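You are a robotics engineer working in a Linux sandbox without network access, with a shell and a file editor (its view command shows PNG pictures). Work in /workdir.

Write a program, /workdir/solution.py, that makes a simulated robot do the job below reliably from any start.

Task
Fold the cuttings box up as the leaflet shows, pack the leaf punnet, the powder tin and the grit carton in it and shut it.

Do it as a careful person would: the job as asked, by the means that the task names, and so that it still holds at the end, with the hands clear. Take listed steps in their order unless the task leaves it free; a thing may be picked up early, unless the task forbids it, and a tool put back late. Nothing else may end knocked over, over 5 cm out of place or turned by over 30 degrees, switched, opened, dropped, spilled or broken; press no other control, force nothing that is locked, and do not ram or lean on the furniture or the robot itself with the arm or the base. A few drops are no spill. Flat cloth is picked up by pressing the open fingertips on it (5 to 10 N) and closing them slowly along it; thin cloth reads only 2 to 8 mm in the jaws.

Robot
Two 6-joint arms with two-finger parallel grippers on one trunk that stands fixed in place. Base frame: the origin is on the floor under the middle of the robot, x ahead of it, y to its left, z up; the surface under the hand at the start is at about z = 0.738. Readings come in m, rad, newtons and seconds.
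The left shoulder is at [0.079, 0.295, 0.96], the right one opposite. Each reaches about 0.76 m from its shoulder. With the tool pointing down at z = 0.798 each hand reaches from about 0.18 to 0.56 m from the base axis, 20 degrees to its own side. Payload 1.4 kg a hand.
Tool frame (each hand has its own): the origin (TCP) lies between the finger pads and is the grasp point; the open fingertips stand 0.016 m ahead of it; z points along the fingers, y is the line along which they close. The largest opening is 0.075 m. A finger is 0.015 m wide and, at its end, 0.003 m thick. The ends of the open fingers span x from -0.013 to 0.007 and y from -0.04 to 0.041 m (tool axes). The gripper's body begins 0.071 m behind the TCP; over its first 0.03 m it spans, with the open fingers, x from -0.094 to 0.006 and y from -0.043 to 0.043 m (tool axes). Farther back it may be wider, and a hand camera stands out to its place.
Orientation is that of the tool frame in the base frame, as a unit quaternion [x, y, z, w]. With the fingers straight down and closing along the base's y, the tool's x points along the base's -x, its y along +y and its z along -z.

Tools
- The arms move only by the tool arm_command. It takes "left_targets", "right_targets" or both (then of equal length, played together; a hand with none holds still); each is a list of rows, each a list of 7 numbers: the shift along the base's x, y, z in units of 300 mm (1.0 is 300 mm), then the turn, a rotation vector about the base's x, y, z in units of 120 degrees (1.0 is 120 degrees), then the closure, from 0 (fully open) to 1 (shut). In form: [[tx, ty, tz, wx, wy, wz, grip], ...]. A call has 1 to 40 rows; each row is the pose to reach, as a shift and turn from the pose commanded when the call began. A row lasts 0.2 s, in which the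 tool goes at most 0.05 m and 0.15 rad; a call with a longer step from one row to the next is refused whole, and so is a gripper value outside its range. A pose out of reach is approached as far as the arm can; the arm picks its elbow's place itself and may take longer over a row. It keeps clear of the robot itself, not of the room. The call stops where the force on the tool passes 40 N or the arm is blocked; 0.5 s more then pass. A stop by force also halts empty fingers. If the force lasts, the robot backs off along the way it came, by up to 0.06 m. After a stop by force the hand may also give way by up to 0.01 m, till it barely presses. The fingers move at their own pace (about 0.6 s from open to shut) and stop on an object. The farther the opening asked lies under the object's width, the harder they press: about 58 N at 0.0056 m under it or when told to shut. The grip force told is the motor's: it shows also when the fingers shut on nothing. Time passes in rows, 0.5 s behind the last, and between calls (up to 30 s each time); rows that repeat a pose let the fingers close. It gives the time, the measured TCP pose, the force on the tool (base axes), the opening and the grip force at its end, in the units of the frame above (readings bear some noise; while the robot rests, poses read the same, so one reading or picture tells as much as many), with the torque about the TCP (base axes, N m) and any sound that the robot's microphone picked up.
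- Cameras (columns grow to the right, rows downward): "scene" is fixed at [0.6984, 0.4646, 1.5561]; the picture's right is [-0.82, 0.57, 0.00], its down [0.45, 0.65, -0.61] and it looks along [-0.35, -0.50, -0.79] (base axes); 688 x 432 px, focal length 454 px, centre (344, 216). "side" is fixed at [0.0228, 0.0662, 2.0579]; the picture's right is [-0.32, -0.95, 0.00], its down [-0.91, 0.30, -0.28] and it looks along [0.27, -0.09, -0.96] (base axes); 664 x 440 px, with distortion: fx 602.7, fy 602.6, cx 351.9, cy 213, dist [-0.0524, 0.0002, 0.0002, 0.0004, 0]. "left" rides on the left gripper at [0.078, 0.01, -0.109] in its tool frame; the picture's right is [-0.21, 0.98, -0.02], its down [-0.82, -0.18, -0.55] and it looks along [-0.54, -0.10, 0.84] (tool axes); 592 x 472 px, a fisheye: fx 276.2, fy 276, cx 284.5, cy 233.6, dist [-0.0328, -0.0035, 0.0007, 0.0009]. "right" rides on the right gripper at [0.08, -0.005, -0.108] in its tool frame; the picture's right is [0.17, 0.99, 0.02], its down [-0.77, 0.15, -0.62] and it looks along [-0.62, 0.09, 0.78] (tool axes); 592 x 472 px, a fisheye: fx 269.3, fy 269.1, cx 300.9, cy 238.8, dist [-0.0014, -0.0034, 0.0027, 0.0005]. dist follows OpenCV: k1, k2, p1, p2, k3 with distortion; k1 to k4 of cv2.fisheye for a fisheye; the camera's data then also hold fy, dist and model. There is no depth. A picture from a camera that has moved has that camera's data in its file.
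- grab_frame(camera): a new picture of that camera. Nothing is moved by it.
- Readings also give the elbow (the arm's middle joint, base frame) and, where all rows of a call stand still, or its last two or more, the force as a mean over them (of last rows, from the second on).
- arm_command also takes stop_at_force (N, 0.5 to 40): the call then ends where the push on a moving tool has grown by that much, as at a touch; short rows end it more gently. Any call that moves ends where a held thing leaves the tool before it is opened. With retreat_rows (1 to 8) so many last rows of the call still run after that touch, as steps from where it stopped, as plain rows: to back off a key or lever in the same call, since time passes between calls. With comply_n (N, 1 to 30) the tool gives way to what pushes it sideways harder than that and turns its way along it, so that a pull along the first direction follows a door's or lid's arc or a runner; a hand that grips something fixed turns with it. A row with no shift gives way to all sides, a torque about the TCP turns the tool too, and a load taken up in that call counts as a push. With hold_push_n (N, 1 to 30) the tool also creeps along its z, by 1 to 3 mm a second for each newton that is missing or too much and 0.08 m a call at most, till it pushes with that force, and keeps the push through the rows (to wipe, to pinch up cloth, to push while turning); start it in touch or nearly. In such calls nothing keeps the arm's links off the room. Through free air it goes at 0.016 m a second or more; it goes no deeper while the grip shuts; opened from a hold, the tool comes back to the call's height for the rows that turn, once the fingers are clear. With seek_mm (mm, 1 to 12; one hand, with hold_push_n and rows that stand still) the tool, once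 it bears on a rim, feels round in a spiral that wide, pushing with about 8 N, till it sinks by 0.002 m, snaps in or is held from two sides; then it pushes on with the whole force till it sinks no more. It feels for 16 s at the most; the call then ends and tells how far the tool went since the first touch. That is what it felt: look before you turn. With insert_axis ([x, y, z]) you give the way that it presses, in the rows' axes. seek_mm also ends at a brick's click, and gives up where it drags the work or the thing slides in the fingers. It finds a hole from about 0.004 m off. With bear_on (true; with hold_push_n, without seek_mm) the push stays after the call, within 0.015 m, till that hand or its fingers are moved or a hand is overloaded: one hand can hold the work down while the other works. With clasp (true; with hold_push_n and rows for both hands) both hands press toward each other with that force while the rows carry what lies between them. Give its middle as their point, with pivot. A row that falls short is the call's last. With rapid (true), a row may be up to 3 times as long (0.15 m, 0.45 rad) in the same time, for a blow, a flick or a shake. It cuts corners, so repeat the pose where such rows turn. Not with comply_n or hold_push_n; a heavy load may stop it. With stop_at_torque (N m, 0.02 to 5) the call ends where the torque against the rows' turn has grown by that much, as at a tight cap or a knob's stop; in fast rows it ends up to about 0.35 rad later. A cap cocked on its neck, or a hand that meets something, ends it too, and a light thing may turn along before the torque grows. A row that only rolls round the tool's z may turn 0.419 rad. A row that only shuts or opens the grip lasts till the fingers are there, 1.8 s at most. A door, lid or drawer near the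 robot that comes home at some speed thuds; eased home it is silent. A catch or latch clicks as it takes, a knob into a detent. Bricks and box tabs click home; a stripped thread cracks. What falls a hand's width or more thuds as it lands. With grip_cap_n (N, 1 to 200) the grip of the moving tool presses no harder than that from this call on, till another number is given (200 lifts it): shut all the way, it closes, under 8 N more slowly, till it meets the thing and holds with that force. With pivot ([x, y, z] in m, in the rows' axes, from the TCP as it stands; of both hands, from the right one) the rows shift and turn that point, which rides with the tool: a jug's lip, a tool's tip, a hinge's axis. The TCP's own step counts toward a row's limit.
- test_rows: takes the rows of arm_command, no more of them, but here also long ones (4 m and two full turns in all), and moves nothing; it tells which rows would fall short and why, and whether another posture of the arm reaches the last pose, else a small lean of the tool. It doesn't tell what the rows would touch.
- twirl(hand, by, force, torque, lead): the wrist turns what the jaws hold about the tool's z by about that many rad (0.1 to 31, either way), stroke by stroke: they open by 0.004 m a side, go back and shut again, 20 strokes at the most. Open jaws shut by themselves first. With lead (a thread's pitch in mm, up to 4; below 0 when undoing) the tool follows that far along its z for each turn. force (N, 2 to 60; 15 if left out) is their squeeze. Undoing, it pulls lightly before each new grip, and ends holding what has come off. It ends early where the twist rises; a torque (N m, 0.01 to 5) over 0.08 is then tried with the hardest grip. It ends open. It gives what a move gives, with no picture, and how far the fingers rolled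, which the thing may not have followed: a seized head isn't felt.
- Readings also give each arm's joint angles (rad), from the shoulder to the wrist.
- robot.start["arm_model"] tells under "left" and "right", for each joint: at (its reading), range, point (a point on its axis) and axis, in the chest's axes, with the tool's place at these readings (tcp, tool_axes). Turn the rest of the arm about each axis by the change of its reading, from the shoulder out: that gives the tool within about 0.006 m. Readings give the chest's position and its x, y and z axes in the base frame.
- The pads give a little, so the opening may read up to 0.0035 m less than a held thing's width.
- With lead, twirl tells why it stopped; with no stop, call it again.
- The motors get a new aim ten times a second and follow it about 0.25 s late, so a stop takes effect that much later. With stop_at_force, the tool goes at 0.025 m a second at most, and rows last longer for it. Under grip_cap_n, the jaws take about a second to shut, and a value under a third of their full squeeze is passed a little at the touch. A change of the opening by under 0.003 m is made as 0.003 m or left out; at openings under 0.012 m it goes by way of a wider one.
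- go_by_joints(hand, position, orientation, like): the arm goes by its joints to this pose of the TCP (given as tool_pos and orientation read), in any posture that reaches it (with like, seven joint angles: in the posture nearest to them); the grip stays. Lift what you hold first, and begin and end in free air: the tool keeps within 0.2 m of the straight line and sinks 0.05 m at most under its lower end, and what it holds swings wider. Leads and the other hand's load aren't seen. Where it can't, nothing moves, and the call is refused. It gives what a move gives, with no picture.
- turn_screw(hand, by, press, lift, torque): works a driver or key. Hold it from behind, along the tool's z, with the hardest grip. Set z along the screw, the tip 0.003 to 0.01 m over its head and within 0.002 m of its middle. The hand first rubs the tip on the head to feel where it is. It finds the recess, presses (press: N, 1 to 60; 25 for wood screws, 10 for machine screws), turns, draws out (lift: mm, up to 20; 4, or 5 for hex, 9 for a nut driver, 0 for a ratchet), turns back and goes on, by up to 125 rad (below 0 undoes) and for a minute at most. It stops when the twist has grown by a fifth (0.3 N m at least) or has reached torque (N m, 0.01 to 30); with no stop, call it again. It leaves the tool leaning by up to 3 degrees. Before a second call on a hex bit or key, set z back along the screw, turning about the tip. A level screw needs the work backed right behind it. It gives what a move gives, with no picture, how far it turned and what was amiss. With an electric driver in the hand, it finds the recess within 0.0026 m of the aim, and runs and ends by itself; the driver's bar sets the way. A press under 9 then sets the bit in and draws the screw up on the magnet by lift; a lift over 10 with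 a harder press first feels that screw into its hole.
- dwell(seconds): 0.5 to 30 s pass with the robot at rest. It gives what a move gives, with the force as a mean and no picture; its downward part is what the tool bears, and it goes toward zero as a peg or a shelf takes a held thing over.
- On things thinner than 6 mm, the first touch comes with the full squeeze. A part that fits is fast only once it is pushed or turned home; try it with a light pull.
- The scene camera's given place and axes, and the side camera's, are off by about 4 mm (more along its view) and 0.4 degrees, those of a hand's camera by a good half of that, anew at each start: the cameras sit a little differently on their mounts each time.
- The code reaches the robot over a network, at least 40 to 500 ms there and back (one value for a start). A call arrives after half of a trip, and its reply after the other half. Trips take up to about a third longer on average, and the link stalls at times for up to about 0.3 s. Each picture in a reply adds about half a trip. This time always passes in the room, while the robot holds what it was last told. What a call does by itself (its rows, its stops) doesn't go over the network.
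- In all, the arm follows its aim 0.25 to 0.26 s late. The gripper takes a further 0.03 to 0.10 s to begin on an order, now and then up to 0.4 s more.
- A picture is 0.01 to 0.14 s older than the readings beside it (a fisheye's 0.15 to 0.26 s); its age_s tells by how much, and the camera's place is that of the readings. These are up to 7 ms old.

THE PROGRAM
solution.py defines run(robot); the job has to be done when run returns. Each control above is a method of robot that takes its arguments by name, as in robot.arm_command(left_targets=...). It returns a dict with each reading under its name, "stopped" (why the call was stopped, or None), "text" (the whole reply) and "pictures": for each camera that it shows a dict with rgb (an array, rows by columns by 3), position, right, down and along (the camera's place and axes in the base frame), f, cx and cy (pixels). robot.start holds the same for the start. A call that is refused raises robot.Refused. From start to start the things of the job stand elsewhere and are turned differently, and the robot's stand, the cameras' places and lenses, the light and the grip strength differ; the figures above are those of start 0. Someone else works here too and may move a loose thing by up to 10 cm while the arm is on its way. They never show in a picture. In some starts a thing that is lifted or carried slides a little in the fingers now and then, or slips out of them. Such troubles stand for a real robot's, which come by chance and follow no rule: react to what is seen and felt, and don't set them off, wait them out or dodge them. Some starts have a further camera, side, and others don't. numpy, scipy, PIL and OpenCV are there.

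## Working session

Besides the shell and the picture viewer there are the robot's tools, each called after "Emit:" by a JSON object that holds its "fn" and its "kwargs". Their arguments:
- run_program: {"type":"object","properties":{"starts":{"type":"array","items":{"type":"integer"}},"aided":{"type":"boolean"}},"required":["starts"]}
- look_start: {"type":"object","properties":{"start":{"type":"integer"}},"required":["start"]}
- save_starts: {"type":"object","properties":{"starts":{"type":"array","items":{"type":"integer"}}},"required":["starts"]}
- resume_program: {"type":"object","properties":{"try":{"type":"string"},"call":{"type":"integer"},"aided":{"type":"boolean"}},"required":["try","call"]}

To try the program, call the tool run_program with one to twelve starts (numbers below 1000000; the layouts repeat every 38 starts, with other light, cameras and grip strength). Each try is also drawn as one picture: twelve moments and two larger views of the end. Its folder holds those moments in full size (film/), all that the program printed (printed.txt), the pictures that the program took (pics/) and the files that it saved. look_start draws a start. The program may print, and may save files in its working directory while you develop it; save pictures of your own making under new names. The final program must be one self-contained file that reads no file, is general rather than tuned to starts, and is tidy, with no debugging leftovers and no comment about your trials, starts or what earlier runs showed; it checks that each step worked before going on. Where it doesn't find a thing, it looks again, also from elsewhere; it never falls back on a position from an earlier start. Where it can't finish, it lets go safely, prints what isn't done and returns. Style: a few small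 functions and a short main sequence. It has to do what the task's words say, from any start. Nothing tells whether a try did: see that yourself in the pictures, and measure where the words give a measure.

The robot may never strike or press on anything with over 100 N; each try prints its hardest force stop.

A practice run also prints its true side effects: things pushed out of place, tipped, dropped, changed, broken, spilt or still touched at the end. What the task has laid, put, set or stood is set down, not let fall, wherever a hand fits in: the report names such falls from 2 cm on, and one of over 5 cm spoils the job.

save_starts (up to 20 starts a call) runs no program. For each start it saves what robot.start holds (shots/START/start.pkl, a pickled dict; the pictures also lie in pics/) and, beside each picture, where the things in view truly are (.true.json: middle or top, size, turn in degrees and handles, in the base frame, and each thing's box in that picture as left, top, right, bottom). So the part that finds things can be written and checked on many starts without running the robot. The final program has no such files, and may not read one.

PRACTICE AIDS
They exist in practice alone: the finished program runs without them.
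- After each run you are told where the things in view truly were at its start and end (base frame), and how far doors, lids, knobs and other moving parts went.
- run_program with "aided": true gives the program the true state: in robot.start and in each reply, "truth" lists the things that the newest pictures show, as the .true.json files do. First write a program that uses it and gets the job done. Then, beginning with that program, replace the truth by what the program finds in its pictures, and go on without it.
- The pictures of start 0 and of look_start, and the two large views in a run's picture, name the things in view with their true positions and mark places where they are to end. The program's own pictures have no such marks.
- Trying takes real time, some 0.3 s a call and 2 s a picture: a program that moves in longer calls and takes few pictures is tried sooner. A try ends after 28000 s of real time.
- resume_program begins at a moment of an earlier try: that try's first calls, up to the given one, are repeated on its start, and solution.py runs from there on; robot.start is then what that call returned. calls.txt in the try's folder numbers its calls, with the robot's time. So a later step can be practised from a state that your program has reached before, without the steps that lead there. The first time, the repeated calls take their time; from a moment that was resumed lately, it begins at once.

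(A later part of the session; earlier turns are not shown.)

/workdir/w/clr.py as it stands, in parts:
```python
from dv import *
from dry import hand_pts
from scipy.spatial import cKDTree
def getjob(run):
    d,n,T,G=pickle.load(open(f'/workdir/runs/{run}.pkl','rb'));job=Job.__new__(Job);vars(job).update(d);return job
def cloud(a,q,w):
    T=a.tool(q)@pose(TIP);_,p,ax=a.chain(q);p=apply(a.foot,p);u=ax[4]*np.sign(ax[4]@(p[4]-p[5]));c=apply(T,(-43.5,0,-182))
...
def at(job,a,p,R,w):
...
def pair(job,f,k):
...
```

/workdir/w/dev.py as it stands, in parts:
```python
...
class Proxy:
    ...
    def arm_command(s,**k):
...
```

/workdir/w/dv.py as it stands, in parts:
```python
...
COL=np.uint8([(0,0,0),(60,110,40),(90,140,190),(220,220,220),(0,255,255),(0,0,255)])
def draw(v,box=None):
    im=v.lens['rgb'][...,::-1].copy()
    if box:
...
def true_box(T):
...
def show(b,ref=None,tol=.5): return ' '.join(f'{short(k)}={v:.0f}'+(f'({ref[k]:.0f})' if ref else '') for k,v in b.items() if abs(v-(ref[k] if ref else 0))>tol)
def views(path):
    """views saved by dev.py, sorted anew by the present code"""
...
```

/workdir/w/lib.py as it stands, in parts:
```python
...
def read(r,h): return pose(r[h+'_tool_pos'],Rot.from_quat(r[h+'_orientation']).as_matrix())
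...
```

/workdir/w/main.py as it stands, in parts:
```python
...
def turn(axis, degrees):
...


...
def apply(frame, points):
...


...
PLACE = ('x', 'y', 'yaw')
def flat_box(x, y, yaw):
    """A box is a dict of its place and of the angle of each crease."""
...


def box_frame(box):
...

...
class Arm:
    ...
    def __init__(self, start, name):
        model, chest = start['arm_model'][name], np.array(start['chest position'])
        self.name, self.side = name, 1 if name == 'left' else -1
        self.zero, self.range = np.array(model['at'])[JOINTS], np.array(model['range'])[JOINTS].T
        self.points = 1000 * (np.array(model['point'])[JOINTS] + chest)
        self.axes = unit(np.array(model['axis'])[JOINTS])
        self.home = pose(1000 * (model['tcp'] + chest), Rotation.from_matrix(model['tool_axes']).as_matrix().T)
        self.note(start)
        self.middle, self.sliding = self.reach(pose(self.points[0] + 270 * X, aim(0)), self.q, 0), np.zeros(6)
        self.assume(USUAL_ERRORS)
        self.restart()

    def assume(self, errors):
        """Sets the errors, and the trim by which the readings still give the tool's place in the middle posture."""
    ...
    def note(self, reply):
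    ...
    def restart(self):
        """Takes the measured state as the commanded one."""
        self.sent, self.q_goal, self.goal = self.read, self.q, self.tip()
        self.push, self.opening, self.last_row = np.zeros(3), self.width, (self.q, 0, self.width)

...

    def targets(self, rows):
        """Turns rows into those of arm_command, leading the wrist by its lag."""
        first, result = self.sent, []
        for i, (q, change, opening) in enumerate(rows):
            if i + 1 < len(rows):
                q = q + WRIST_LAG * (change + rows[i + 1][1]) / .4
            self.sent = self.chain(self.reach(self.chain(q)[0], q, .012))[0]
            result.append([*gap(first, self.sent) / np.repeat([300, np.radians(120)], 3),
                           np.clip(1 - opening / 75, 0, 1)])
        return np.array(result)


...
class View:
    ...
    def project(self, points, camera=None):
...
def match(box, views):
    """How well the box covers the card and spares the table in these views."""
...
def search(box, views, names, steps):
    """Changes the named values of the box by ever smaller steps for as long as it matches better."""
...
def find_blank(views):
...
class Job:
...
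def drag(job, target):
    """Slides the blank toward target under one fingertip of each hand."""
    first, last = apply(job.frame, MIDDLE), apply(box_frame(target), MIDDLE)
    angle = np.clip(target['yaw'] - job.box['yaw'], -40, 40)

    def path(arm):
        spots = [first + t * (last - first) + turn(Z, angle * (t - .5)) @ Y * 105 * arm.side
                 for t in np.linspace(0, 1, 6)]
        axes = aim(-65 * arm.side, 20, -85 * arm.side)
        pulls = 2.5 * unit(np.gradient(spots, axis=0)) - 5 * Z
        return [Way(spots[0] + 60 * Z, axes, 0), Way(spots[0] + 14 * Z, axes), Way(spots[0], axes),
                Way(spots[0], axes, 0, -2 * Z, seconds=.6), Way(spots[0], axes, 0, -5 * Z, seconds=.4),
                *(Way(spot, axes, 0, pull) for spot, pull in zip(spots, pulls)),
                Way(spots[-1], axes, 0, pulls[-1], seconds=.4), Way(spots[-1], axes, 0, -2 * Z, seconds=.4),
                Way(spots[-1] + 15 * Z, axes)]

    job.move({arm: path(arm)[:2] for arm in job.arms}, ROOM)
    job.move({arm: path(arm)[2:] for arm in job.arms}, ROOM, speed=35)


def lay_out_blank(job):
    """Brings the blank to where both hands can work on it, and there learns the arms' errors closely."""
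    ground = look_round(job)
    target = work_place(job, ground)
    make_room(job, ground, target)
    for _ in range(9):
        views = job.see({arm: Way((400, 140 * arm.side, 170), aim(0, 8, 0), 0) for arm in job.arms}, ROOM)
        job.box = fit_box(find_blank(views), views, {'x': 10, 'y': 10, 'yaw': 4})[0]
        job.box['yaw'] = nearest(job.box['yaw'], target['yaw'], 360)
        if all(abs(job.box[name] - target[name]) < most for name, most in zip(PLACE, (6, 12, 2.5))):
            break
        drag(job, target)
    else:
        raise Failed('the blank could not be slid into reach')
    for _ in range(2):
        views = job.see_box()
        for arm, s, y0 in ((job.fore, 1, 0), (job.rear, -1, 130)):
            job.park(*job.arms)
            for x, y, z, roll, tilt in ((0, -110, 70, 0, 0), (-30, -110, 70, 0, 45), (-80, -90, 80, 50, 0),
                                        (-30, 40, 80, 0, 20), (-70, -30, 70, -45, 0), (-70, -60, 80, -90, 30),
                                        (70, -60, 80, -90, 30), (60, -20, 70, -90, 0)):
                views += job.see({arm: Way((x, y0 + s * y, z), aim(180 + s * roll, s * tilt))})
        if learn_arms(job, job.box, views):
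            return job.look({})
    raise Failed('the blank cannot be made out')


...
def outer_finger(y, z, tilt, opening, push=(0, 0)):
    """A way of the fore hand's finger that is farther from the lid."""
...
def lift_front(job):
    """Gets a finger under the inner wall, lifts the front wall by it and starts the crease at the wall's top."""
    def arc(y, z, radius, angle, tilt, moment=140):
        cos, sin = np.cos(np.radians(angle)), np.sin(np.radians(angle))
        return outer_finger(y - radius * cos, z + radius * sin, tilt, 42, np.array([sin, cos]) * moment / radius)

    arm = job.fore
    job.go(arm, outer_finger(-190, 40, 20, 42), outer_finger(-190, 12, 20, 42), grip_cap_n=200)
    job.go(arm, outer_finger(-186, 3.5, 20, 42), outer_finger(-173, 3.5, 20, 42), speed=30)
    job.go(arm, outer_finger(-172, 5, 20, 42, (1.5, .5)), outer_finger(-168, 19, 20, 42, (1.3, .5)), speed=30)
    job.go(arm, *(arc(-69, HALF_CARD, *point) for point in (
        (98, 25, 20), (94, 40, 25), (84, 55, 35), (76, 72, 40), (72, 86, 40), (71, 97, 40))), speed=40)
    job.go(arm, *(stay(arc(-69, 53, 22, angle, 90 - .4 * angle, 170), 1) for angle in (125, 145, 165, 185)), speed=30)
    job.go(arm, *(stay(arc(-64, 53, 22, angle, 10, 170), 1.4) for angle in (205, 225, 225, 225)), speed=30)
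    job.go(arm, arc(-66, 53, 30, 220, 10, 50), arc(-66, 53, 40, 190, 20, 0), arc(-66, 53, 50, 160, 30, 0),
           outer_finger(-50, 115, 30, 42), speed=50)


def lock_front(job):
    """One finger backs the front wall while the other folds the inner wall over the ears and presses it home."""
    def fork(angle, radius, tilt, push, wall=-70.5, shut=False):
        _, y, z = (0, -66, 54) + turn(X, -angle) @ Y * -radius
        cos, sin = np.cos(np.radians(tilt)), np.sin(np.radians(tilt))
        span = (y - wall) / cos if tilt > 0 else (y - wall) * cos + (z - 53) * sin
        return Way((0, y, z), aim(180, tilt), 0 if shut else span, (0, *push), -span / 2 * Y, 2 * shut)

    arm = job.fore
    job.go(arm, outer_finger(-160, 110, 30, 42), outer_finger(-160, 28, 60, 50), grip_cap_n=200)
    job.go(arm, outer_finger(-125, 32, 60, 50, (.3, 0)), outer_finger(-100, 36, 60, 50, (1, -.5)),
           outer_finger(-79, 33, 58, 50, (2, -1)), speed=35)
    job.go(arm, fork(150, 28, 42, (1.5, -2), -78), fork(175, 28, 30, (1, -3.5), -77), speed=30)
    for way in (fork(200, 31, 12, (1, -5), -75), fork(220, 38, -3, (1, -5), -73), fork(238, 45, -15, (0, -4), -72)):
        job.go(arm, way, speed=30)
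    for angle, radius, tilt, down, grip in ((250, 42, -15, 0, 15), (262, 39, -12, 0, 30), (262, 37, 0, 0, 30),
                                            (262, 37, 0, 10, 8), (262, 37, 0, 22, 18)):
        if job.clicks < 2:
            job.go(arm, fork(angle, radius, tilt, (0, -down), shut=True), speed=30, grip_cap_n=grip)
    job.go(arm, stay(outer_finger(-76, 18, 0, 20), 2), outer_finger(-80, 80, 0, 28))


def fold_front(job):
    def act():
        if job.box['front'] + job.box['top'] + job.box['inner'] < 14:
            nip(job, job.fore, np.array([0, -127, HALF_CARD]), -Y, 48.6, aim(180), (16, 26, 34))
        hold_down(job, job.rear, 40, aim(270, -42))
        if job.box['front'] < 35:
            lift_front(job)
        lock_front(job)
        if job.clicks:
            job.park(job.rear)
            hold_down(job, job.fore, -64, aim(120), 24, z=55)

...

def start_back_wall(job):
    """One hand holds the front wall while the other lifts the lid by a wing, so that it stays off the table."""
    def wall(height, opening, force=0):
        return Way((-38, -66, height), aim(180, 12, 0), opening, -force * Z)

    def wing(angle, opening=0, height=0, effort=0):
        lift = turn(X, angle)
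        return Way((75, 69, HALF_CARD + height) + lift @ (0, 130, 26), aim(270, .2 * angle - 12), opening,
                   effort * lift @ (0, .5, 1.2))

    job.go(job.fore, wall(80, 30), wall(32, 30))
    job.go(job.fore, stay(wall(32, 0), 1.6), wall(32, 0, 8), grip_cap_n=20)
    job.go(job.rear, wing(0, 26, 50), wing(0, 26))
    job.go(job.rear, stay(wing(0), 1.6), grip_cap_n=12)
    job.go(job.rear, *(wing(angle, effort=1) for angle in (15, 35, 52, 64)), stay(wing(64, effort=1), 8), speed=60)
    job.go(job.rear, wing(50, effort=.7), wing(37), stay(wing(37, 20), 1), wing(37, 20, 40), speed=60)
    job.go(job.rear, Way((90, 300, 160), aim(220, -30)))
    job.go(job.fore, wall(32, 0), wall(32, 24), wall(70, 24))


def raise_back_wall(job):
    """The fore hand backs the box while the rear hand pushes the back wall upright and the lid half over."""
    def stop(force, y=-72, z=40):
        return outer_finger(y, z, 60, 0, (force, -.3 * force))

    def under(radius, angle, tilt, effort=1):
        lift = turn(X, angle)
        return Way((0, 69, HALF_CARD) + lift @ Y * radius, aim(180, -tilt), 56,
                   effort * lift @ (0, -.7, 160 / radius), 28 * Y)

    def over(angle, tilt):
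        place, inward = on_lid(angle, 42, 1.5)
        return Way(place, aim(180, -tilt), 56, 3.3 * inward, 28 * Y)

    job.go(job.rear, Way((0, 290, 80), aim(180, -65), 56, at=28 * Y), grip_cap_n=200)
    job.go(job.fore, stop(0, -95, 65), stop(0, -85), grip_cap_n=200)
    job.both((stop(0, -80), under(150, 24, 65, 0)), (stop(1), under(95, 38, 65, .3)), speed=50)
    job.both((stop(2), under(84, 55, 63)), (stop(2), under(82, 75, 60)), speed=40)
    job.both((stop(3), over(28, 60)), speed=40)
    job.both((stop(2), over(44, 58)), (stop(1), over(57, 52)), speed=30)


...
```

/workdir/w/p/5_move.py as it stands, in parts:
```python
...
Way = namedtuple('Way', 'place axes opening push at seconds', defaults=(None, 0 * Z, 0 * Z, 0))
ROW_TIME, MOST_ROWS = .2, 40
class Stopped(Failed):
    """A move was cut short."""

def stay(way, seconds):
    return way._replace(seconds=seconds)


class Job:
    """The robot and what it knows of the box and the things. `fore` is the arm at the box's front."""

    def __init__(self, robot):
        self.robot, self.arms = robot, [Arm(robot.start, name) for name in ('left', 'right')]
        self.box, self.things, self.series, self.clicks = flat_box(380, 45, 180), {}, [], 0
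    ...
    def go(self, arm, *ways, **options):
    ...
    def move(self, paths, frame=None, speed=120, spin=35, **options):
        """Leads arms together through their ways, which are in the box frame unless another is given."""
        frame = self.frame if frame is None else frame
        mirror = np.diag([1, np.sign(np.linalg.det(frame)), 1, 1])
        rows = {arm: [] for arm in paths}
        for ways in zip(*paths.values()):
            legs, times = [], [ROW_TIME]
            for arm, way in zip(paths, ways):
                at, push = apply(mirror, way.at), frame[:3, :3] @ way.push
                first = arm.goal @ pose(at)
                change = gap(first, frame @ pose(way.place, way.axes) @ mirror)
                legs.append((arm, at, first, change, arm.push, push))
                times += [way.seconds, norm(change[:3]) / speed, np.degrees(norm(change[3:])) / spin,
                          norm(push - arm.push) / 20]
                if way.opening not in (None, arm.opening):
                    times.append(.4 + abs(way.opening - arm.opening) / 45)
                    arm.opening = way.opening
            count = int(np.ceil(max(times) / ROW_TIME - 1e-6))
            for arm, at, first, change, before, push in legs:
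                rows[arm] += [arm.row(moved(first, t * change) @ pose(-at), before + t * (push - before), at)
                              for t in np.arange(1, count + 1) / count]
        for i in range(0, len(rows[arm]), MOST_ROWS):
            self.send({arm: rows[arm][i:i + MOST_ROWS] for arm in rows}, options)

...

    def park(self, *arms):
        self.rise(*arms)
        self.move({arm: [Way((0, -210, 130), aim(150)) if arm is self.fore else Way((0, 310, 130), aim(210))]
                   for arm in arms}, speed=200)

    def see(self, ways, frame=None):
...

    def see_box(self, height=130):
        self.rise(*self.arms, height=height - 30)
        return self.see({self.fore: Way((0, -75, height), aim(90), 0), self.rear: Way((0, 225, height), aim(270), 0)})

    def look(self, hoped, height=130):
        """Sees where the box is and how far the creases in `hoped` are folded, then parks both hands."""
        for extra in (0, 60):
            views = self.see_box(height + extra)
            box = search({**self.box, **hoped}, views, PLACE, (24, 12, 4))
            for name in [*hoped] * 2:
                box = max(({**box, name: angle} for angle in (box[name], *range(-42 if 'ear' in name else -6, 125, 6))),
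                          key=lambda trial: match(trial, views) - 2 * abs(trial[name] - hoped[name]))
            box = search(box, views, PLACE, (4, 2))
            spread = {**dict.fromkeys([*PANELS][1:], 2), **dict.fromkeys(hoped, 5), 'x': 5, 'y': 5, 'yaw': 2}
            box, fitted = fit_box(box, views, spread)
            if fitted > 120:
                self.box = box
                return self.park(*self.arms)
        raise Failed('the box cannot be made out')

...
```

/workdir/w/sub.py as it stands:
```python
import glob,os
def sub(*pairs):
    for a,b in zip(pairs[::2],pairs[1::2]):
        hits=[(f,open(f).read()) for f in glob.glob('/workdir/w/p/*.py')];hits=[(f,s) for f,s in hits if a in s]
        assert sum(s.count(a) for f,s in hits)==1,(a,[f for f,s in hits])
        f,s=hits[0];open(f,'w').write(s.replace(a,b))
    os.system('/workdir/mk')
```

```bash
cd /workdir; ./sm 067
```

```text
start1 layin@0:sppppddddddL sides@126:L ears@157:LL front@193:L wings@229:L packi@269:ppppppL back@323:LLLL END The box is folded, packed and shut.
start2 layin@0:sppppdddddddd END Stopped: the blank could not be slid into reach. Not don
start3 layin@0:sppppdddL sides@101:L ears@132:LL front@168:LLLL[275 hold_down:808  right hand out of reach, approached as far as the arm can: row 2 (row 2: the arm would me][276 until:615  right hand out of reach, approached as far as the arm can: row 1 (row 1: the arm would me] END Stopped: a pose was out of reach. Not done: front wall u
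start4 layin@0:sppppdL sides@91:L ears@122:LL front@158:L[197 lock_front:951  stopped in row 3 (left hand): the held thing left the tool; the commanded pose is now the] END Stopped: row 1 steps farther than a row can; nothing mov
start5 layin@0:sppppdddL sides@97:L ears@128:LL front@164:LLL[251 lock_front:956  stopped in row 2 (right hand): the force on the tool passed its limit at 62 N (the readin]L[259 hold_down:808  left hand out of reach, approached as far as the arm can: row 1 (row 1: the arm would mee]L[286 look:606  left hand out of reach, approached as far as the arm can: row 5 (row 5: the arm would mee] END Stopped: a pose was out of reach. Not done: front wall u
start6 layin@0:sppsppddddddL sides@135:L ears@166:LLL front@215:[242 lock_front:956  stopped in row 2 (left hand): the force on the tool passed its limit at 52 N (the reading]L wings@249:nnLLLLL[368 swing:855  stopped in row 9 (right hand): the force on the tool passed its limit at 40 N (the readin]LLL END Stopped: the lid's wings and flap are not up. Not done: 
```

```bash
cd /workdir; cat > lq <<'E'
#!/bin/bash
# ./lq RUN from to : log without things, looks' moves and small ear/side changes
W=400 /workdir/lg $1 $2 $3 | grep -v "look:\|see_box:" | sed -E 's/ +(punnet|der tin|carton)=\[[^]]*\]//g; s/ (ear..|side.)=(8[3-9]|9[0-2])(\([0-9]+\))?//g; s/([a-z_]+):[0-9]+ /\1 /; s/ [0-9]+cpu//; s/\.[0-9] / /g' | cut -c1-${W:-140}
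E
chmod +x lq; for s in "3 174 203" "4 164 199" "5 170 198"; do set -- $s; echo == $1; ./lq 067_start$1 $2 $3; done
```

```text
== 3
174 nip F[0 -153 73] w60 | top=0 inner=13
175 hold_down K[0 40 15] off[2 1 -1] w0.0
176 hold_down K[0 40 3] off[5 6 -4] w0.0
177 lift_front F[0 -170 19] w42.5
178 lift_front F[0 -153 11] off[2 0 -1] w42.5
179 lift_front F[0 -148 26] off[1 5 1] w42 | front=5 top=3 inner=15
180 lift_front F[0 -44 85] off[-1 7 3] w42 | front=0 top=0 inner=12
181 lift_front F[0 -27 57] off[12 -16 -20] w42.5
182 lift_front F[0 -28 41] off[17 -43 -20] w42.5
183 lift_front F[0 -32 126] off[-2 -1 1] w42.5
184 lock_front F[0 -147 50] w50.5
185 lock_front F[0 -66 54] off[3 3 0] w50.5
186 lock_front F[0 -58 45] off[3 -5 -8] w44.5
187 lock_front F[0 -56 39] off[5 -4 -11] w39.5
188 lock_front F[0 -56 31] off[2 1 -11] w36.5
189 lock_front F[0 -61 21] off[2 -1 -9] w39.5
190 lock_front F[0 -65 18] off[1 -7 -2] w2.0
191 lock_front F[0 -69 17] off[0 -3 -1] w1.8
192 lock_front F[0 -66 17] off[0 0 -3] w0 |
193 lock_front F[0 -66 17] off[1 1 -5] w0.8
194 lock_front F[0 -66 17] off[2 0 -9] w0 |
195 lock_front F[0 -66 80] w27 |
LOOK 201 err: front=2(0) inner=8(12)
202 nip F[0 -153 11] off[2 0 -1] w60.5
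203 nip F[0 -149 2] off[1 1 -4] w52 | y=44
== 4
164 nip F[0 -153 73] w60 | x=378 top=0 inner=13
165 hold_down K[0 40 15] off[2 1 -2] w0.0
166 hold_down K[0 40 3] off[6 5 -4] w0 | x=379 y=48
167 lift_front F[0 -170 19] off[1 1 -2] w42.1
168 lift_front F[0 -153 11] off[2 0 -2] w42.4
169 lift_front F[0 -148 26] off[2 4 1] w42 | front=5 top=3 inner=15
170 lift_front F[0 -44 85] off[2 2 2] w42 | front=90 top=5 inner=17
171 lift_front F[0 -27 57] off[2 1 -3] w42 | top=93 inner=24
172 lift_front F[0 -28 41] off[1 -3 7] w41 | front=89 top=98 inner=34
173 lift_front F[0 -32 126] w42 | front=51 top=56 inner=16
174 lock_front F[0 -148 50] w50.2
175 lock_front F[0 -66 54] w50 | front=68 top=58
176 lock_front F[0 -58 45] off[0 -4 -3] w45 | top=87 inner=23
177 lock_front F[0 -56 39] off[0 -4 6] w40 | front=71 top=75 inner=40 ear+-=94 ear--=94
178 lock_front F[0 -56 31] off[0 -2 15] w38 | front=77 top=58 inner=63 ear+-=97 ear--=97
179 lock_front F[0 -61 21] off[-1 4 28] w37.2
180 lock_front F[0 -65 18] off[-1 8 31] w35 | top=60 inner=61
181 lock_front F[0 -69 17] off[-1 4 36] w0 | front=81 top=84 inner=31
182 lock_front F[0 -66 17] off[-1 2 36] w0 | top=86 inner=26
183 lock_front F[0 -66 17] off[-1 1 33] w0 | top=91 inner=17
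184 lock_front F[0 -66 17] off[3 -1 27] w0.0
185 lock_front F[0 -66 80] off[-1 1 2] w28 | front=51 top=57 inner=30
LOOK 191 err: top=25(57) inner=65(30)
192 hold_down K[0 40 15] off[3 0 -1] w0.0
193 hold_down K[0 40 3] off[7 4 -4] w0 | x=381 y=50
194 lock_front F[0 -148 50] w50.2
195 lock_front F[0 -66 54] off[0 -1 -3] w50 | front=75
196 lock_front F[0 -58 45] off[1 -5 -6] w45 | top=76 inner=38
197 lock_front F[0 -56 39] off[2 -3 -2] w39 | front=80 top=61 inner=65 !! stopped in row 3 (left hand): the held thing left the tool; the co
END Stopped: row 1 steps farther than a row can; nothing moved. Not done: front wall up and locked, wings and flap up, packing, back wall up
198 run F[0 -56 150] off[-7 -4 16] w48 K[0 40 150] off[-71 -78 51] w10 | x=385 y=42 yaw=-179 front=51 top=57 inner=44
== 5
170 nip F[0 -153 73] w60 | top=0 inner=13
171 hold_down K[0 40 15] off[2 1 0] w0.0
172 hold_down K[0 40 3] off[5 5 -5] w0.0
173 lift_front F[0 -170 19] off[2 0 0] w42.2
174 lift_front F[0 -153 11] w42.2
175 lift_front F[0 -148 26] off[1 4 3] w42 | front=5 top=3 inner=15
176 lift_front F[0 -44 85] off[-1 3 3] w42 | front=89 top=6 inner=18
177 lift_front F[0 -27 57] off[-2 1 -1] w41 | front=84 top=82 inner=28
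178 lift_front F[0 -28 41] off[-2 -1 8] w41 | top=88 inner=30
179 lift_front F[0 -32 126] w42 | front=50 top=51 inner=15
180 lock_front F[0 -147 50] w50.2
181 lock_front F[0 -66 54] off[1 2 1] w50 | front=68 top=58
182 lock_front F[0 -58 45] off[1 -2 -3] w45 | front=70 top=87 inner=22
183 lock_front F[0 -56 39] off[2 -4 5] w40 | top=76 inner=38
184 lock_front F[0 -56 31] off[1 0 12] w37 | front=78 top=61 inner=62 ear--=95
185 lock_front F[0 -61 21] off[0 6 24] w37 | front=80 top=59 inner=65
186 lock_front F[0 -65 18] off[-1 8 28] w30 | front=82 top=52 inner=75
187 lock_front F[0 -69 17] off[-1 7 31] w10 | front=88 inner=102
188 lock_front F[0 -66 17] off[0 5 32] w6 | front=90 top=40 inner=127
189 lock_front F[0 -66 17] off[0 4 30] w8 | front=88 top=56 inner=100
190 lock_front F[0 -66 17] off[4 2 24] w8 | inner=101
191 lock_front F[0 -66 80] w27 | front=51 top=51 inner=69
LOOK 197 err: y=-42(-44) top=17(51) inner=91(69)
198 hold_down K[0 40 15] w0.0
```

```bash
cd /workdir; for s in 2 1 6; do ./lg 067_start$s 0 100 | grep "drag.*|" | sed -E 's/ [FK]\[[^]]*\]//g; s/ w0.0//g; s/drag:[0-9]+//' | tr '\n' ';'; echo; done; ./lq 067_start3 204 216; echo == 6;  ./lq 067_start6 231 243; ./lq 067_start6 249 330 | grep -v "hold_down\|act\| 11\]\| 80\]"
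```

```text
42  off[-1 2 1] off[0 2 1] | x=373 y=-45 yaw=-25;47  off[-2 1 1] | x=321 y=-62 yaw=-54;52  | x=349 y=-47 yaw=-27;57  off[-3 2 1] | x=361 y=-46 yaw=-13;62  off[-1 2 0] | x=367 y=-45 yaw=-7;67  off[-2 -1 2] | x=369 yaw=-6;72  off[-2 0 1] off[-2 1 2] | x=370 yaw=-4;82  | x=371 yaw=-3;
42  | x=384 y=37 yaw=-158;47  off[-2 2 2] | x=382 y=41 yaw=-171;52  off[-2 1 1] | y=43 yaw=-174;57  off[-1 -2 1] off[-3 0 1] | y=44 yaw=-176;67  | x=381 y=45 yaw=-177;72  off[0 2 2] | x=380 yaw=-178;
56  off[-2 1 1] | x=387 y=47 yaw=-171;61  | x=383 y=44 yaw=-175;66  | x=381 y=45 yaw=-176;71  off[-1 2 1] off[-2 0 1] | yaw=-177;81  off[0 1 2] | x=380;86  off[-2 1 1] | yaw=-178;
204 nip F[0 -148 10] off[0 2 -4] w50 | y=43 top=4 inner=28
205 nip F[0 -147 15] off[-1 3 -5] w49 | top=6 inner=37
206 nip F[0 -145 18] off[-1 5 -6] w45 | x=383 y=38 yaw=180 top=2 inner=48
207 nip F[0 -153 73] w60 | top=-0 inner=23
208 hold_down K[0 40 15] off[2 1 -1] w0.0
209 hold_down K[0 40 3] off[7 6 -5] w0 | x=384 y=39
210 lift_front F[0 -170 19] w42.3
211 lift_front F[0 -153 11] w42.3
212 lift_front F[0 -148 26] off[-1 6 2] w42 | front=4 top=2 inner=26
213 lift_front F[0 -44 85] off[-2 4 7] w42 | front=67 top=12 inner=66
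214 lift_front F[0 -27 57] off[-2 1 -2] w42 | front=73 top=12 inner=108
215 lift_front F[0 -28 41] off[-1 -1 9] w41 | top=10 inner=111
216 lift_front F[0 -32 126] w42 | front=38 top=0 inner=65
== 6
231 lock_front F[0 -148 50] off[0 2 1] w49.6
232 lock_front F[0 -66 54] off[1 -1 -2] w50 | front=71 top=57
233 lock_front F[0 -58 45] off[1 -2 -4] w44 | front=78 top=79 inner=29 ear--=94
234 lock_front F[0 -56 39] off[1 -5 4] w38 | top=77 inner=38
235 lock_front F[0 -56 31] off[1 2 -4] w38 | front=88 top=95 inner=41
236 lock_front F[0 -61 21] w38 | top=97 inner=54
237 lock_front F[0 -65 18] off[0 2 4] w28 | front=90 top=91 inner=69
238 lock_front F[0 -69 17] off[0 1 6] w12 | top=68 inner=112
239 lock_front F[0 -66 17] off[-1 -1 5] w8 | top=66 inner=114
240 lock_front F[0 -66 17] off[0 -2 2] w9 | top=80 inner=101
241 lock_front F[0 -66 17] off[0 -2 -1] w9 |  !! heard: click, click
242 lock_front F[0 -66 80] off[3 -4 -75] w20 | y=50 front=90 inner=99 !! stopped in row 2 (left hand): the force on the tool passed its limi
243 until F[3 -70 130] off[-2 -3 -5] w30 K[0 35 130] off[6 9 -7] w10 | x=377 y=49
LOOK 249 err: top=85(80) inner=95(99)
STEP 249 wings and flap up
250 nip K[100 200 12] off[6 11 -9] w55.1
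251 nip K[96 200 2] off[5 10 -3] w39 | x=376 yaw=-178
252 nip K[96 200 9] off[2 9 -3] w38 | wing+=17
253 nip K[95 200 12] off[1 9 -4] w38 | wing+=25
254 nip K[100 200 73] off[5 10 -8] w54 | wing+=7
255 nip K[-100 200 12] off[6 9 -9] w54.8
256 nip K[-96 200 2] off[7 8 -5] w49 | x=378 yaw=-177
257 nip K[-96 200 9] off[12 11 -9] w48 | wing-=21
258 nip K[-95 200 12] off[33 13 -18] w0 | wing-=7
259 nip K[-100 200 73] off[5 11 -9] w55.1
260 nip K[0 271 12] off[8 10 -9] w55.1
261 nip K[0 267 2] off[7 7 -2] w44 | y=47
262 nip K[0 267 9] off[7 -14 -8] w0.0
263 until F[0 -210 130] off[1 -4 -4] w10 K[0 267 130] off[5 8 -7] w10 | y=45
LOOK 269 err: top=85(80) inner=95(99) flap=4(0) wing-=9(7)
270 nip K[100 200 12] off[7 11 -10] w54.4
271 nip K[96 200 2] off[5 10 -3] w39 | x=375 wing+=3
272 nip K[96 200 9] off[3 10 -3] w38 | wing+=19
273 nip K[95 200 12] off[2 10 -4] w38 | wing+=27
274 nip K[101 200 73] off[6 9 -8] w54 | wing+=9
275 nip K[0 271 12] off[7 9 -10] w54.8
276 nip K[0 267 2] off[7 7 -2] w40 | y=43
277 nip K[0 267 9] off[7 3 -3] w35 | flap=16
278 nip K[0 266 12] off[7 2 -3] w35 | flap=23
279 nip K[0 272 73] off[7 11 -9] w54 | flap=6
283 swing K[-106 203 17] off[6 8 -10] w48.8
284 swing K[-58 203 39] off[-11 9 -3] w49 | wing-=60
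285 swing K[-22 203 15] off[0 11 -6] w48 | wing-=172
286 swing K[-67 203 65] off[4 9 -6] w48 | wing-=94
288 swing K[106 203 17] off[8 11 -10] w48.8
289 swing K[59 203 40] off[29 10 -14] w49 | lid=2 wing+=31
290 swing K[23 203 16] off[64 15 -9] w49 | x=374 yaw=-176 lid=0 wing+=17
291 swing K[68 203 66] off[6 9 -7] w48 | wing+=14
294 swing K[0 276 17] off[8 7 -10] w48.8
295 swing K[0 235 38] off[6 26 -10] w49 | lid=4 flap=22
296 swing K[0 203 31] off[5 16 -8] w49 | lid=0 flap=111
297 swing K[0 251 62] off[4 12 -8] w48 | flap=60
LOOK 304 err: top=85(80) inner=95(99) wing+=11(14) wing-=96(94)
308 swing K[106 203 17] off[7 9 -9] w47.7
309 swing K[59 203 40] off[25 11 -15] w48 | yaw=-175 wing+=38
310 swing K[23 203 16] off[66 13 -9] w48 | wing+=19
311 swing K[68 203 66] off[6 9 -8] w47 | wing+=16
314 swing K[0 258 43] off[8 9 -11] w47.7
315 swing K[0 235 38] off[7 -3 -6] w47 | lid=1 flap=75
316 swing K[0 203 31] off[7 5 -8] w47 | lid=0 flap=136
317 swing K[0 251 62] off[4 9 -7] w47 | flap=75
LOOK 324 err: top=85(80) inner=95(99) flap=71(75) wing+=13(16)
328 swing K[106 203 17] off[8 10 -10] w47.7
329 swing K[59 203 40] off[23 10 -12] w48 | wing+=42
330 swing K[23 203 16] off[66 11 -9] w48 | wing+=19
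```

```bash
cd /workdir; ./lq 067_start1 323 357 | grep -v "K\[0 120\|K\[0 310" | sed -E 's/ w5[56]//; s/start_back_wall/sbw/; s/raise_back_wall/rbw/'; ./lq 067_start1 358 440 | grep "LOOK\|F\[0 -30 94\|F\[0 -35 86" | sed -E 's/ K\[.*\|//'
```

```text
LOOK 323 err: y=45(43) top=84(88) inner=95(91) lid=-2(-0) wing+=91(93)
STEP 323 back wall up and lid shut
324 sbw F[-38 -66 32] off[2 2 1] w29.9
325 sbw F[-38 -66 32] off[1 1 -3] w8 | y=44 yaw=-177 inner=92
326 sbw K[75 199 28] w26.5
327 sbw K[75 199 28] w2 | wing+=91
328 sbw K[75 103 130] off[4 8 -3] w2 | x=381 y=42 yaw=-178 front=90 lid=1 tilt=3
329 sbw K[75 103 130] off[4 8 -3] w2.7
330 sbw K[75 157 141] w19 | x=383 y=41 yaw=-177 front=90 lid=-1 tilt=0
331 sbw K[90 300 160] off[0 1 -2] w19 | back=20
332 sbw F[-38 -66 70] off[2 1 0] w23 | top=87
333 rbw K[0 302 55] off[2 0 0].8
334 rbw F[0 -85 40] off[2 -1 -2] w0.0
335 rbw F[0 -72 40] off[1 -1 -4] w0 K[0 156 35] off[1 -1 2] | x=381 y=48 yaw=-178 back=39 lid=4
336 rbw F[0 -72 40] off[1 -1 -4] w0 K[0 104 56] | x=380 back=73
337 rbw F[0 -72 40] off[3 0 -3] w0 K[0 66 67] off[0 2 -5] | x=381 y=47 back=90 lid=20
338 rbw F[0 -72 40] off[2 -1 -3] w0 K[0 53 56] off[-1 3 -3] | lid=51
339 tuck_lid K[0 52 57] off[-1 4 -5] | lid=56
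340 tuck_lid F[0 -14 139] off[2 0 0] w40 | y=48 yaw=-177
341 tuck_lid F[0 -28 126] off[1 -2 2] w40 K[0 58 62] off[1 2 -5] | x=379 y=51 back=89 lid=54
342 tuck_lid F[0 -33 113] off[1 0 -3] w40 K[0 58 62] off[1 0 -4] | back=85 lid=64 flap=89
343 tuck_lid F[0 -30 94] off[0 8 1] w40 K[0 58 62] off[3 -2 -4] | x=380 y=48 yaw=-178 back=84 flap=115
344 tuck_lid F[0 -35 86] off[0 8 -2] w40 K[0 58 62] off[3 -2 -4] | back=85 lid=71 flap=117
345 tuck_lid F[0 -40 75] off[0 6 -4] w40 K[0 58 62] off[3 -2 -3] | back=86 lid=80 flap=113
346 tuck_lid F[0 -43 71] off[-1 8 2] w41 K[0 58 62] off[2 -2 -4] | flap=102
347 tuck_lid F[0 -49 59] off[0 2 -6] w39 K[0 58 62] off[4 -5 0] | back=90 lid=92 flap=88 wing-=93
351 tuck_lid F[0 -51 99] w45 | lid=94 flap=86
LOOK 357 err: y=50(48) top=84(87) inner=95(92) back=88(90) lid=82(94) flap=65(86) ear-+=82(90)
368 tuck_lid F[0 -30 94] off[0 13 -2] w40 y=54
369 tuck_lid F[0 -35 86] off[1 9 -7] w40 K[0 58 62] off[2 -4 -2] w55.8
LOOK 382 err: y=56(54) top=84(87) inner=95(92) back=87(90) lid=83(94) flap=88(86) ear-+=82(90)
393 tuck_lid F[0 -30 94] off[-1 13 -2] w40 y=58
394 tuck_lid F[0 -35 86] off[-1 8 -6] w40
LOOK 407 err: top=84(87) inner=95(92) back=87(90) lid=87(95) flap=68(85) ear-+=81(90)
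418 tuck_lid F[0 -30 94] off[-1 12 -3] w40 y=63 yaw=-176
419 tuck_lid F[0 -35 86] off[0 9 -7] w40 K[0 58 62] off[3 -3 -3] w56.4
LOOK 432 err: y=65(63) top=84(87) inner=95(92) back=87(90) lid=92(95) flap=69(85) ear-+=80(90)
```

```bash
cd /workdir/w; cat > t9.py <<'E'
from clr import *
V,_,_,T=views('067_start1/v/355');b=getjob('067_start1/st/357').box
I=[]
for v in V:
    c=v.project(apply(box_frame(b),(0,0,30))).astype(int);f=lambda im:cv2.resize(cv2.getRectSubPix(im,(220,180),tuple(map(float,c))),None,fx=1.5,fy=1.5)
    I+=[f(draw(v,b)),f(COL[v.kinds])]
cv2.imwrite('/tmp/a.png',np.concatenate(I,1))
E
python t9.py
```

```text
(no output)
```

View /tmp/a.png

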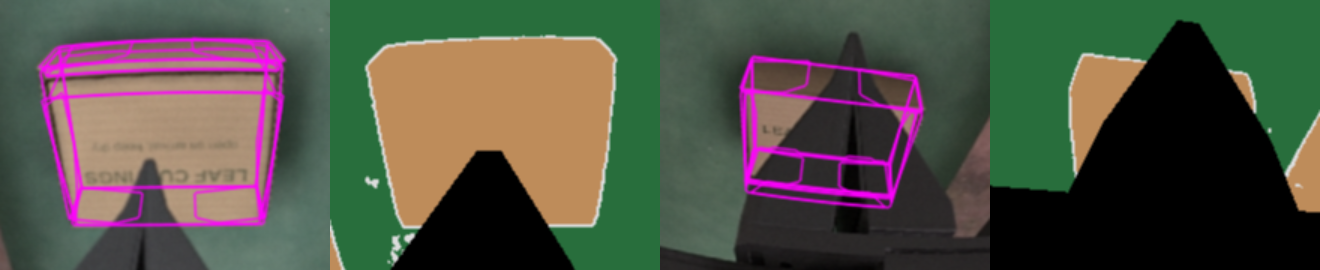

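```bash
cd /workdir/w; cat > e.py <<'E'
from sub import sub
s=open('p/5_move.py').read()
old=s[s.index("        for i in range(0, len(rows[arm]), MOST_ROWS):"):s.index("    def park(")]
sub(old,'''        self.play(rows, options)

    def play(self, rows, options):
        for i in range(0, max(map(len, rows.values())), MOST_ROWS):
            self.send({arm: rows[arm][i:i + MOST_ROWS] for arm in rows}, options)

    def send(self, rows, options):
        """Plays rows. Where card merely leaves the jaws the robot stops too; then both arms go on as they were."""
        targets = {arm.name + '_targets': arm.targets(rows[arm]) for arm in rows}
        strides = [norm(np.diff(t[:, :6], axis=0, prepend=0).reshape(-1, 2, 3), axis=2) for t in targets.values()]
        reply = self.robot.arm_command(**{name: t.tolist() for name, t in targets.items()},
                                       rapid=bool(np.any(np.concatenate(strides) > (.16, .069))), **options)
        self.clicks += reply['text'].count('click')
        for arm in self.arms:
            arm.note(reply)
        why = reply['stopped']
        lost = [arm for arm in self.arms if why or f'{arm.name} hand out of reach' in reply['text']]
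        for arm in lost:
            arm.sent, arm.in_step = arm.read, False
        if why and 'left the tool' in why:
            done = int(re.search(r'\\d+', why + ' 1').group()) - 1
            rest = {arm: rows[arm][done:] + rows[arm][-1:] for arm in rows}
            count = max(map(len, rest.values()))
            self.play({arm: arm.eased(rest.get(arm, [arm.last_row] * count)) for arm in self.arms}, {})
        elif lost:
            for arm in lost:
                arm.restart()
            raise Stopped(why or 'a pose was out of reach')

    def settle(self, arm):
        """A stop leaves the commanded pose unknown; in free air this sets it anew."""
        with suppress(self.robot.Refused):
            reply = self.robot.go_by_joints(hand=arm.name, position=(arm.sent[:3, 3] / 1000).tolist(),
                                            orientation=Rotation.from_matrix(arm.sent[:3, :3]).as_quat().tolist(),
                                            like=np.insert(arm.q, 2, 0).tolist())
            arm.note(reply)
            arm.in_step = not reply['stopped']

    def rise(self, *arms, height=80, loosen=0):
        """Takes the push off these hands, opens them by `loosen`, and lifts them straight up."""
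        paths = {}
        for arm in arms:
            place, axes = arm.goal[:3, 3], arm.goal[:3, :3]
            paths[arm] = (Way(place, axes), Way(place, axes, min(75, arm.width + loosen) if loosen else None),
                          Way((*place[:2], max(height, place[2])), axes))
        self.move(paths, ROOM)
        for arm in arms:
            if not arm.in_step:
                self.settle(arm)

''',
s[s.index("    def see_box("):s.index("            box = search({**self.box")],
'''    def see_box(self, height=130, aslant=False):
        self.rise(*self.arms, height=height - 30)
        rear = Way((0, 280, height - 70), aim(180, -40), 0) if aslant else Way((0, 225, height), aim(270), 0)
        return self.see({self.fore: Way((0, -75, height), aim(90), 0), self.rear: rear})

    def look(self, hoped, height=130):
        """Sees where the box is and how far the creases in `hoped` are folded, then parks both hands."""
        for extra in (0, 60):
            views = self.see_box(height + extra, aslant='lid' in hoped)
''',
"def stay(way, seconds):\n    return way._replace(seconds=seconds)\n",
'''def stay(way, seconds):
    return way._replace(seconds=seconds)


def expect_height(arm, lowest, highest):
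    """Stops where the fingers have sunk or are held up too far, since the card is then not as it should be."""
    if not lowest < arm.tip()[2, 3] - arm.goal[2, 3] < highest:
        raise Stopped('the card did not give as it should')
''',
"""        self.assume(USUAL_ERRORS)
""","""        self.sent, self.in_step = self.read, True
        self.assume(USUAL_ERRORS)
""",
"self.sent, self.q_goal, self.goal = self.read, self.q, self.tip()","self.q_goal, self.goal = self.q, self.tip()",
"    def targets(self, rows):",'''    def eased(self, rows):
        """The rows, after some more that lead gently from the present posture to the first of them."""
        return [(q, 0, rows[0][2]) for q in np.linspace(self.q, rows[0][0], 6)] + rows

    def targets(self, rows):''',
"""    def arc(y, z, radius, angle, tilt, moment=140):
        cos, sin = np.cos(np.radians(angle)), np.sin(np.radians(angle))
        return outer_finger(y - radius * cos, z + radius * sin, tilt, 42, np.array([sin, cos]) * moment / radius)
""","""    def arc(y, z, radius, angle, tilt, moment=140, bite=0):
        lift = turn(X, -angle)[1:, 1:]
        return outer_finger(*((y, z) - radius * lift[:, 0]), tilt, 42, lift @ (bite, moment / radius))
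""",
"""    job.go(arm, outer_finger(-190, 40, 20, 42), outer_finger(-190, 12, 20, 42), grip_cap_n=200)
    job.go(arm, outer_finger(-186, 3.5, 20, 42), outer_finger(-173, 3.5, 20, 42), speed=30)
    job.go(arm, outer_finger(-172, 5, 20, 42, (1.5, .5)), outer_finger(-168, 19, 20, 42, (1.3, .5)), speed=30)
    job.go(arm, *(arc(-69, HALF_CARD, *point) for point in (
        (98, 25, 20), (94, 40, 25), (84, 55, 35), (76, 72, 40), (72, 86, 40), (71, 97, 40))), speed=40)
""","""    job.go(arm, outer_finger(-190, 40, 36, 42), outer_finger(-190, 12, 36, 42), grip_cap_n=200)
    job.go(arm, outer_finger(-186, 4, 36, 42), outer_finger(-170, 4, 36, 42), outer_finger(-168, 5, 36, 42, (1.5, .5)),
           outer_finger(-165, 19, 36, 42, (1.5, 1)), speed=30)
    job.go(arm, *(arc(-69, HALF_CARD, radius, angle, 38, bite=bite) for radius, angle, bite in (
        (96, 25, 1), (92, 40, .5), (84, 55, 0), (76, 72, 0), (72, 86, 0), (71, 97, 0))), speed=40)
""",
"for angle in (125, 145, 165, 185)), speed=30)\n","for angle in (125, 145, 165, 185)), speed=30)\n    expect_height(arm, -13, 20)\n",
"""    job.go(arm, outer_finger(-125, 32, 60, 50, (.3, 0)), outer_finger(-100, 36, 60, 50, (1, -.5)),
           outer_finger(-79, 33, 58, 50, (2, -1)), speed=35)
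    job.go(arm, fork(150, 28, 42, (1.5, -2), -78), fork(175, 28, 30, (1, -3.5), -77), speed=30)
    for way in (fork(200, 31, 12, (1, -5), -75), fork(220, 38, -3, (1, -5), -73), fork(238, 45, -15, (0, -4), -72)):
        job.go(arm, way, speed=30)
""","""    job.go(arm, outer_finger(-125, 32, 60, 50, (.3, 0)), outer_finger(-100, 36, 60, 50, (1, -.5)),
           outer_finger(-72, 35, 58, 50, (3.5, -1)), speed=35)
    job.go(arm, fork(155, 28, 44, (3.5, -2), -72), fork(175, 28, 30, (3, -3.5), -72), speed=30)
    for way in (fork(200, 31, 12, (2.5, -5), -72), fork(220, 38, -3, (1.5, -5), -72), fork(238, 45, -15, (0, -4), -72)):
        job.go(arm, way, speed=30)
        expect_height(arm, -20, 13)
""",
"    job.go(arm, stay(outer_finger(-76, 18, 0, 20), 2),","    job.go(arm, fork(262, 37, 0, (0, 0), shut=True))\n    job.go(arm, stay(outer_finger(-76, 18, 0, 20), 2),",
"job.box['inner'] < 14:","job.box['inner'] < 7:",
"""    angle = np.clip(target['yaw'] - job.box['yaw'], -40, 40)
""","""    angle = target['yaw'] - job.box['yaw']
    angle = np.clip(1.2 * angle + np.clip(angle, -3.5, 3.5), -42, 42)
""",
'under one fingertip of each hand."""','under one fingertip of each hand, aiming beyond it since the card trails."""',
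"zip(PLACE, (6, 12, 2.5))","zip(PLACE, (7, 12, 3))",
)
E
python e.py; cat > t10.py <<'E'
from clr import *
V,b0,_,T=views('067_start2/v/45');b=find_blank(V);t=true_box(T);print(show(b),match(b,V),show(t),match(t,V))
cv2.imwrite('/tmp/a.png',cv2.resize(np.concatenate([draw(v,b) for v in V],1),None,fx=.6,fy=.6,interpolation=cv2.INTER_AREA))
E
python t10.py
```

```text
x=426 y=54 yaw=156 94995.0 x=373 y=-45 yaw=-25 100673.0
```

```bash
cd /workdir/w; cat > e.py <<'E'
from sub import sub
sub("""    return max((search(box, views, PLACE, (12, 6)) for box in guesses), key=lambda box: match(box, views))
""","""    best = max((search(box, views, PLACE, (12, 6)) for box in guesses), key=lambda box: match(box, views))
    reverse = flat_box(*apply(box_frame(best), (0, 112, 0))[:2], best['yaw'] + 180)
    return max(best, search(reverse, views, PLACE, (24, 12, 6)), key=lambda box: match(box, views))
""")
E
python e.py; python t10.py; sed -n 1,60p dry2.py | cut -c1-210
```

```text
x=374 y=-48 yaw=336 99931.0 x=373 y=-45 yaw=-25 100673.0
"""kinematic dry run of main.py: python dry2.py first_step last_step starts..."""
from dv import *
import main,sys
from dry import hand_pts
from scipy.spatial import cKDTree
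def caller():
    f=sys._getframe(2)
    while f.f_code.co_name in('go','both','move','send','see','rise','park','<listcomp>','see_box'): f=f.f_back
    return f'{f.f_code.co_name}:{f.f_lineno}'+str(f.f_locals.get('crease',''))
def cloud(a,q,w):
    T=a.tool(q)@pose(TIP);_,p,ax=a.chain(q);p=apply(a.foot,p);u=ax[4]*np.sign(ax[4]@(p[4]-p[5]))
    e=unit(np.cross(u,ax[3]));an=np.linspace(0,6.28,16)[:,None];M=np.concatenate([p[4]+u*l+r*(np.cos(an)*e+np.sin(an)*np.cross(u,e)) for l,r in((40,32),(55,32),(70,32),(85,32),(100,32),(100,16))])
    return T,np.r_[apply(T,1000*hand_pts(round(w))),M],np.r_[np.linspace(p[2],p[3],20),np.linspace(p[3],p[4],5)]
row0=Arm.row
def row(a,goal,push,at):
    r=row0(a,goal,push,at);return (*r,a.q_goal,goal,a.opening or 2*abs(at[1]))
Arm.row=row
def send(job,rows,options):
    o=OUT.setdefault(caller(),dict(arms=99,leaf=99,xmin=999,lean=0,miss=0,jump=0,t=0));n=len(next(iter(rows.values())));o['t']+=n*.2+.8
    for i in range(n):
        C=[]
        for a in job.arms:
            if a in rows:
                _,dq,_,a.q,g,a.width=rows[a][i];o['jump']=max(o['jump'],abs(dq).max())
            if i%2 and i<n-1: continue
            T,P,L=cloud(a,a.q,a.width);C+=[P,L]
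            if a in rows:
                e=gap(T,g);o['miss']=max(o['miss'],norm(e[:3]));o['lean']=max(o['lean'],np.degrees(norm(e[3:])))
                o['leaf']=min(o['leaf'],LEAF.query(P,distance_upper_bound=60)[0].min(),LEAF.query(L)[0].min()-38);o['xmin']=min(o['xmin'],P[P[:,2]<165,0].min(initial=999))
        if C:
            A,a,B,b=C;tA=cKDTree(A);tB=cKDTree(B)
            o['arms']=min(o['arms'],tA.query(B,distance_upper_bound=40)[0].min(),tA.query(b)[0].min()-36,tB.query(a)[0].min()-36,norm(a[:,None]-b,axis=2).min()-72)
    for a in rows:
        if options.get('grip_cap_n')==8 or (a.opening==0 and getattr(a,'has',0)): a.width=46;a.has=1
        else: a.has=0
Job.send=send
def see(job,ways,frame=None): job.move({a:(w,) for a,w in ways.items()},frame,speed=180);return []
Job.see=see
def look(job,hoped,height=130): job.see_box(height);job.box.update(hoped);job.clicks=2;job.park(*job.arms)
Job.look=look
drag0=main.drag;put0=main.put_in
def drag(job,target):
    drag0(job,target);b=dict(job.box);b['yaw']+=np.clip(target['yaw']-b['yaw'],-40,40);d=apply(box_frame(target),MIDDLE)-apply(box_frame(b),MIDDLE);b['x']+=d[0];b['y']+=d[1];job.box=b
def put_in(job,kind,x,y): put0(job,kind,x,y);job.things[kind]=job.things[kind]._replace(place=apply(job.frame,(x,y,0)))
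main.drag=drag;main.put_in=put_in;main.learn_arms=lambda *a:True;main.find_blank=lambda v:job.box;main.fit_box=lambda b,*a:(b,999);main.find_things=lambda v,*a:dict(job.things)
main.top_view=lambda *a:GROUND
for s in map(int,sys.argv[3:]):
    d,T=load(s);c,R=boxframe(T);tb=flat_box(c[0]*1e3,c[1]*1e3,np.degrees(np.arctan2(R[1,0],R[0,0])));OUT={}
    V=[View(d['pictures'][h],Arm(d,h)) for h in('left','right')]
    for v in V: x=sight(v,tb);v.camera=flat_pose(*map(tb.get,PLACE))@x.camera
    GROUND=top_view(V,0);GROUND[(GROUND==UNSEEN)&(GRID[...,0]>350)]=TABLE
    m=cv2.morphologyEx(np.uint8((GROUND==PUNNET)&(GRID[...,0]>490)&(abs(GRID[...,1])<330)),cv2.MORPH_OPEN,disc(10));n,lab,st,_=cv2.connectedComponentsWithStats(m)
    m=np.isin(lab,[i for i in range(1,n) if st[i,4]>500])&(norm(GRID-np.array(T['leaf punnet']['centre'])*[1e3,1e3,0],axis=-1)>70)
    F=np.array([GRID[m[:,j].argmax(),j] for j in range(0,m.shape[1],3) if m[:,j].any()]+[(800,0,0)]);LP=np.concatenate([F+u*np.array([130,0,265]) for u in np.linspace(0,1,50)]);LEAF=cKDTree(LP)
    class Rb: start=d
    job=Job(Rb);job.box=tb;job.things={k:Thing(np.array(T[n]['centre'])*[1e3,1e3,0],T[n].get('yaw',0),*np.array(T[n]['size'][:2])*1e3) for k,n in NAMES.items()};first=dict(job.things)
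    STEPS[0][1](job);mv=[(k,first[k].place[:2].astype(int).tolist(),job.things[k].place[:2].astype(int).tolist()) for k in NAMES if first[k] is not job.things[k]]
    if int(sys.argv[1]): OUT={}
    for _,f in STEPS[max(1,int(sys.argv[1])):int(sys.argv[2])+1]: f(job)
    print(f"== {s}",'foot',int(LP[abs(LP[:,1])<180,0].min()),'x',job.box['x'],'time',int(sum(o['t'] for o in OUT.values())),*mv)
```

```bash
cd /workdir
python -c "import sys;sys.path.insert(0,'w');import main"; ./sol ""
```

```text
(no output)
```

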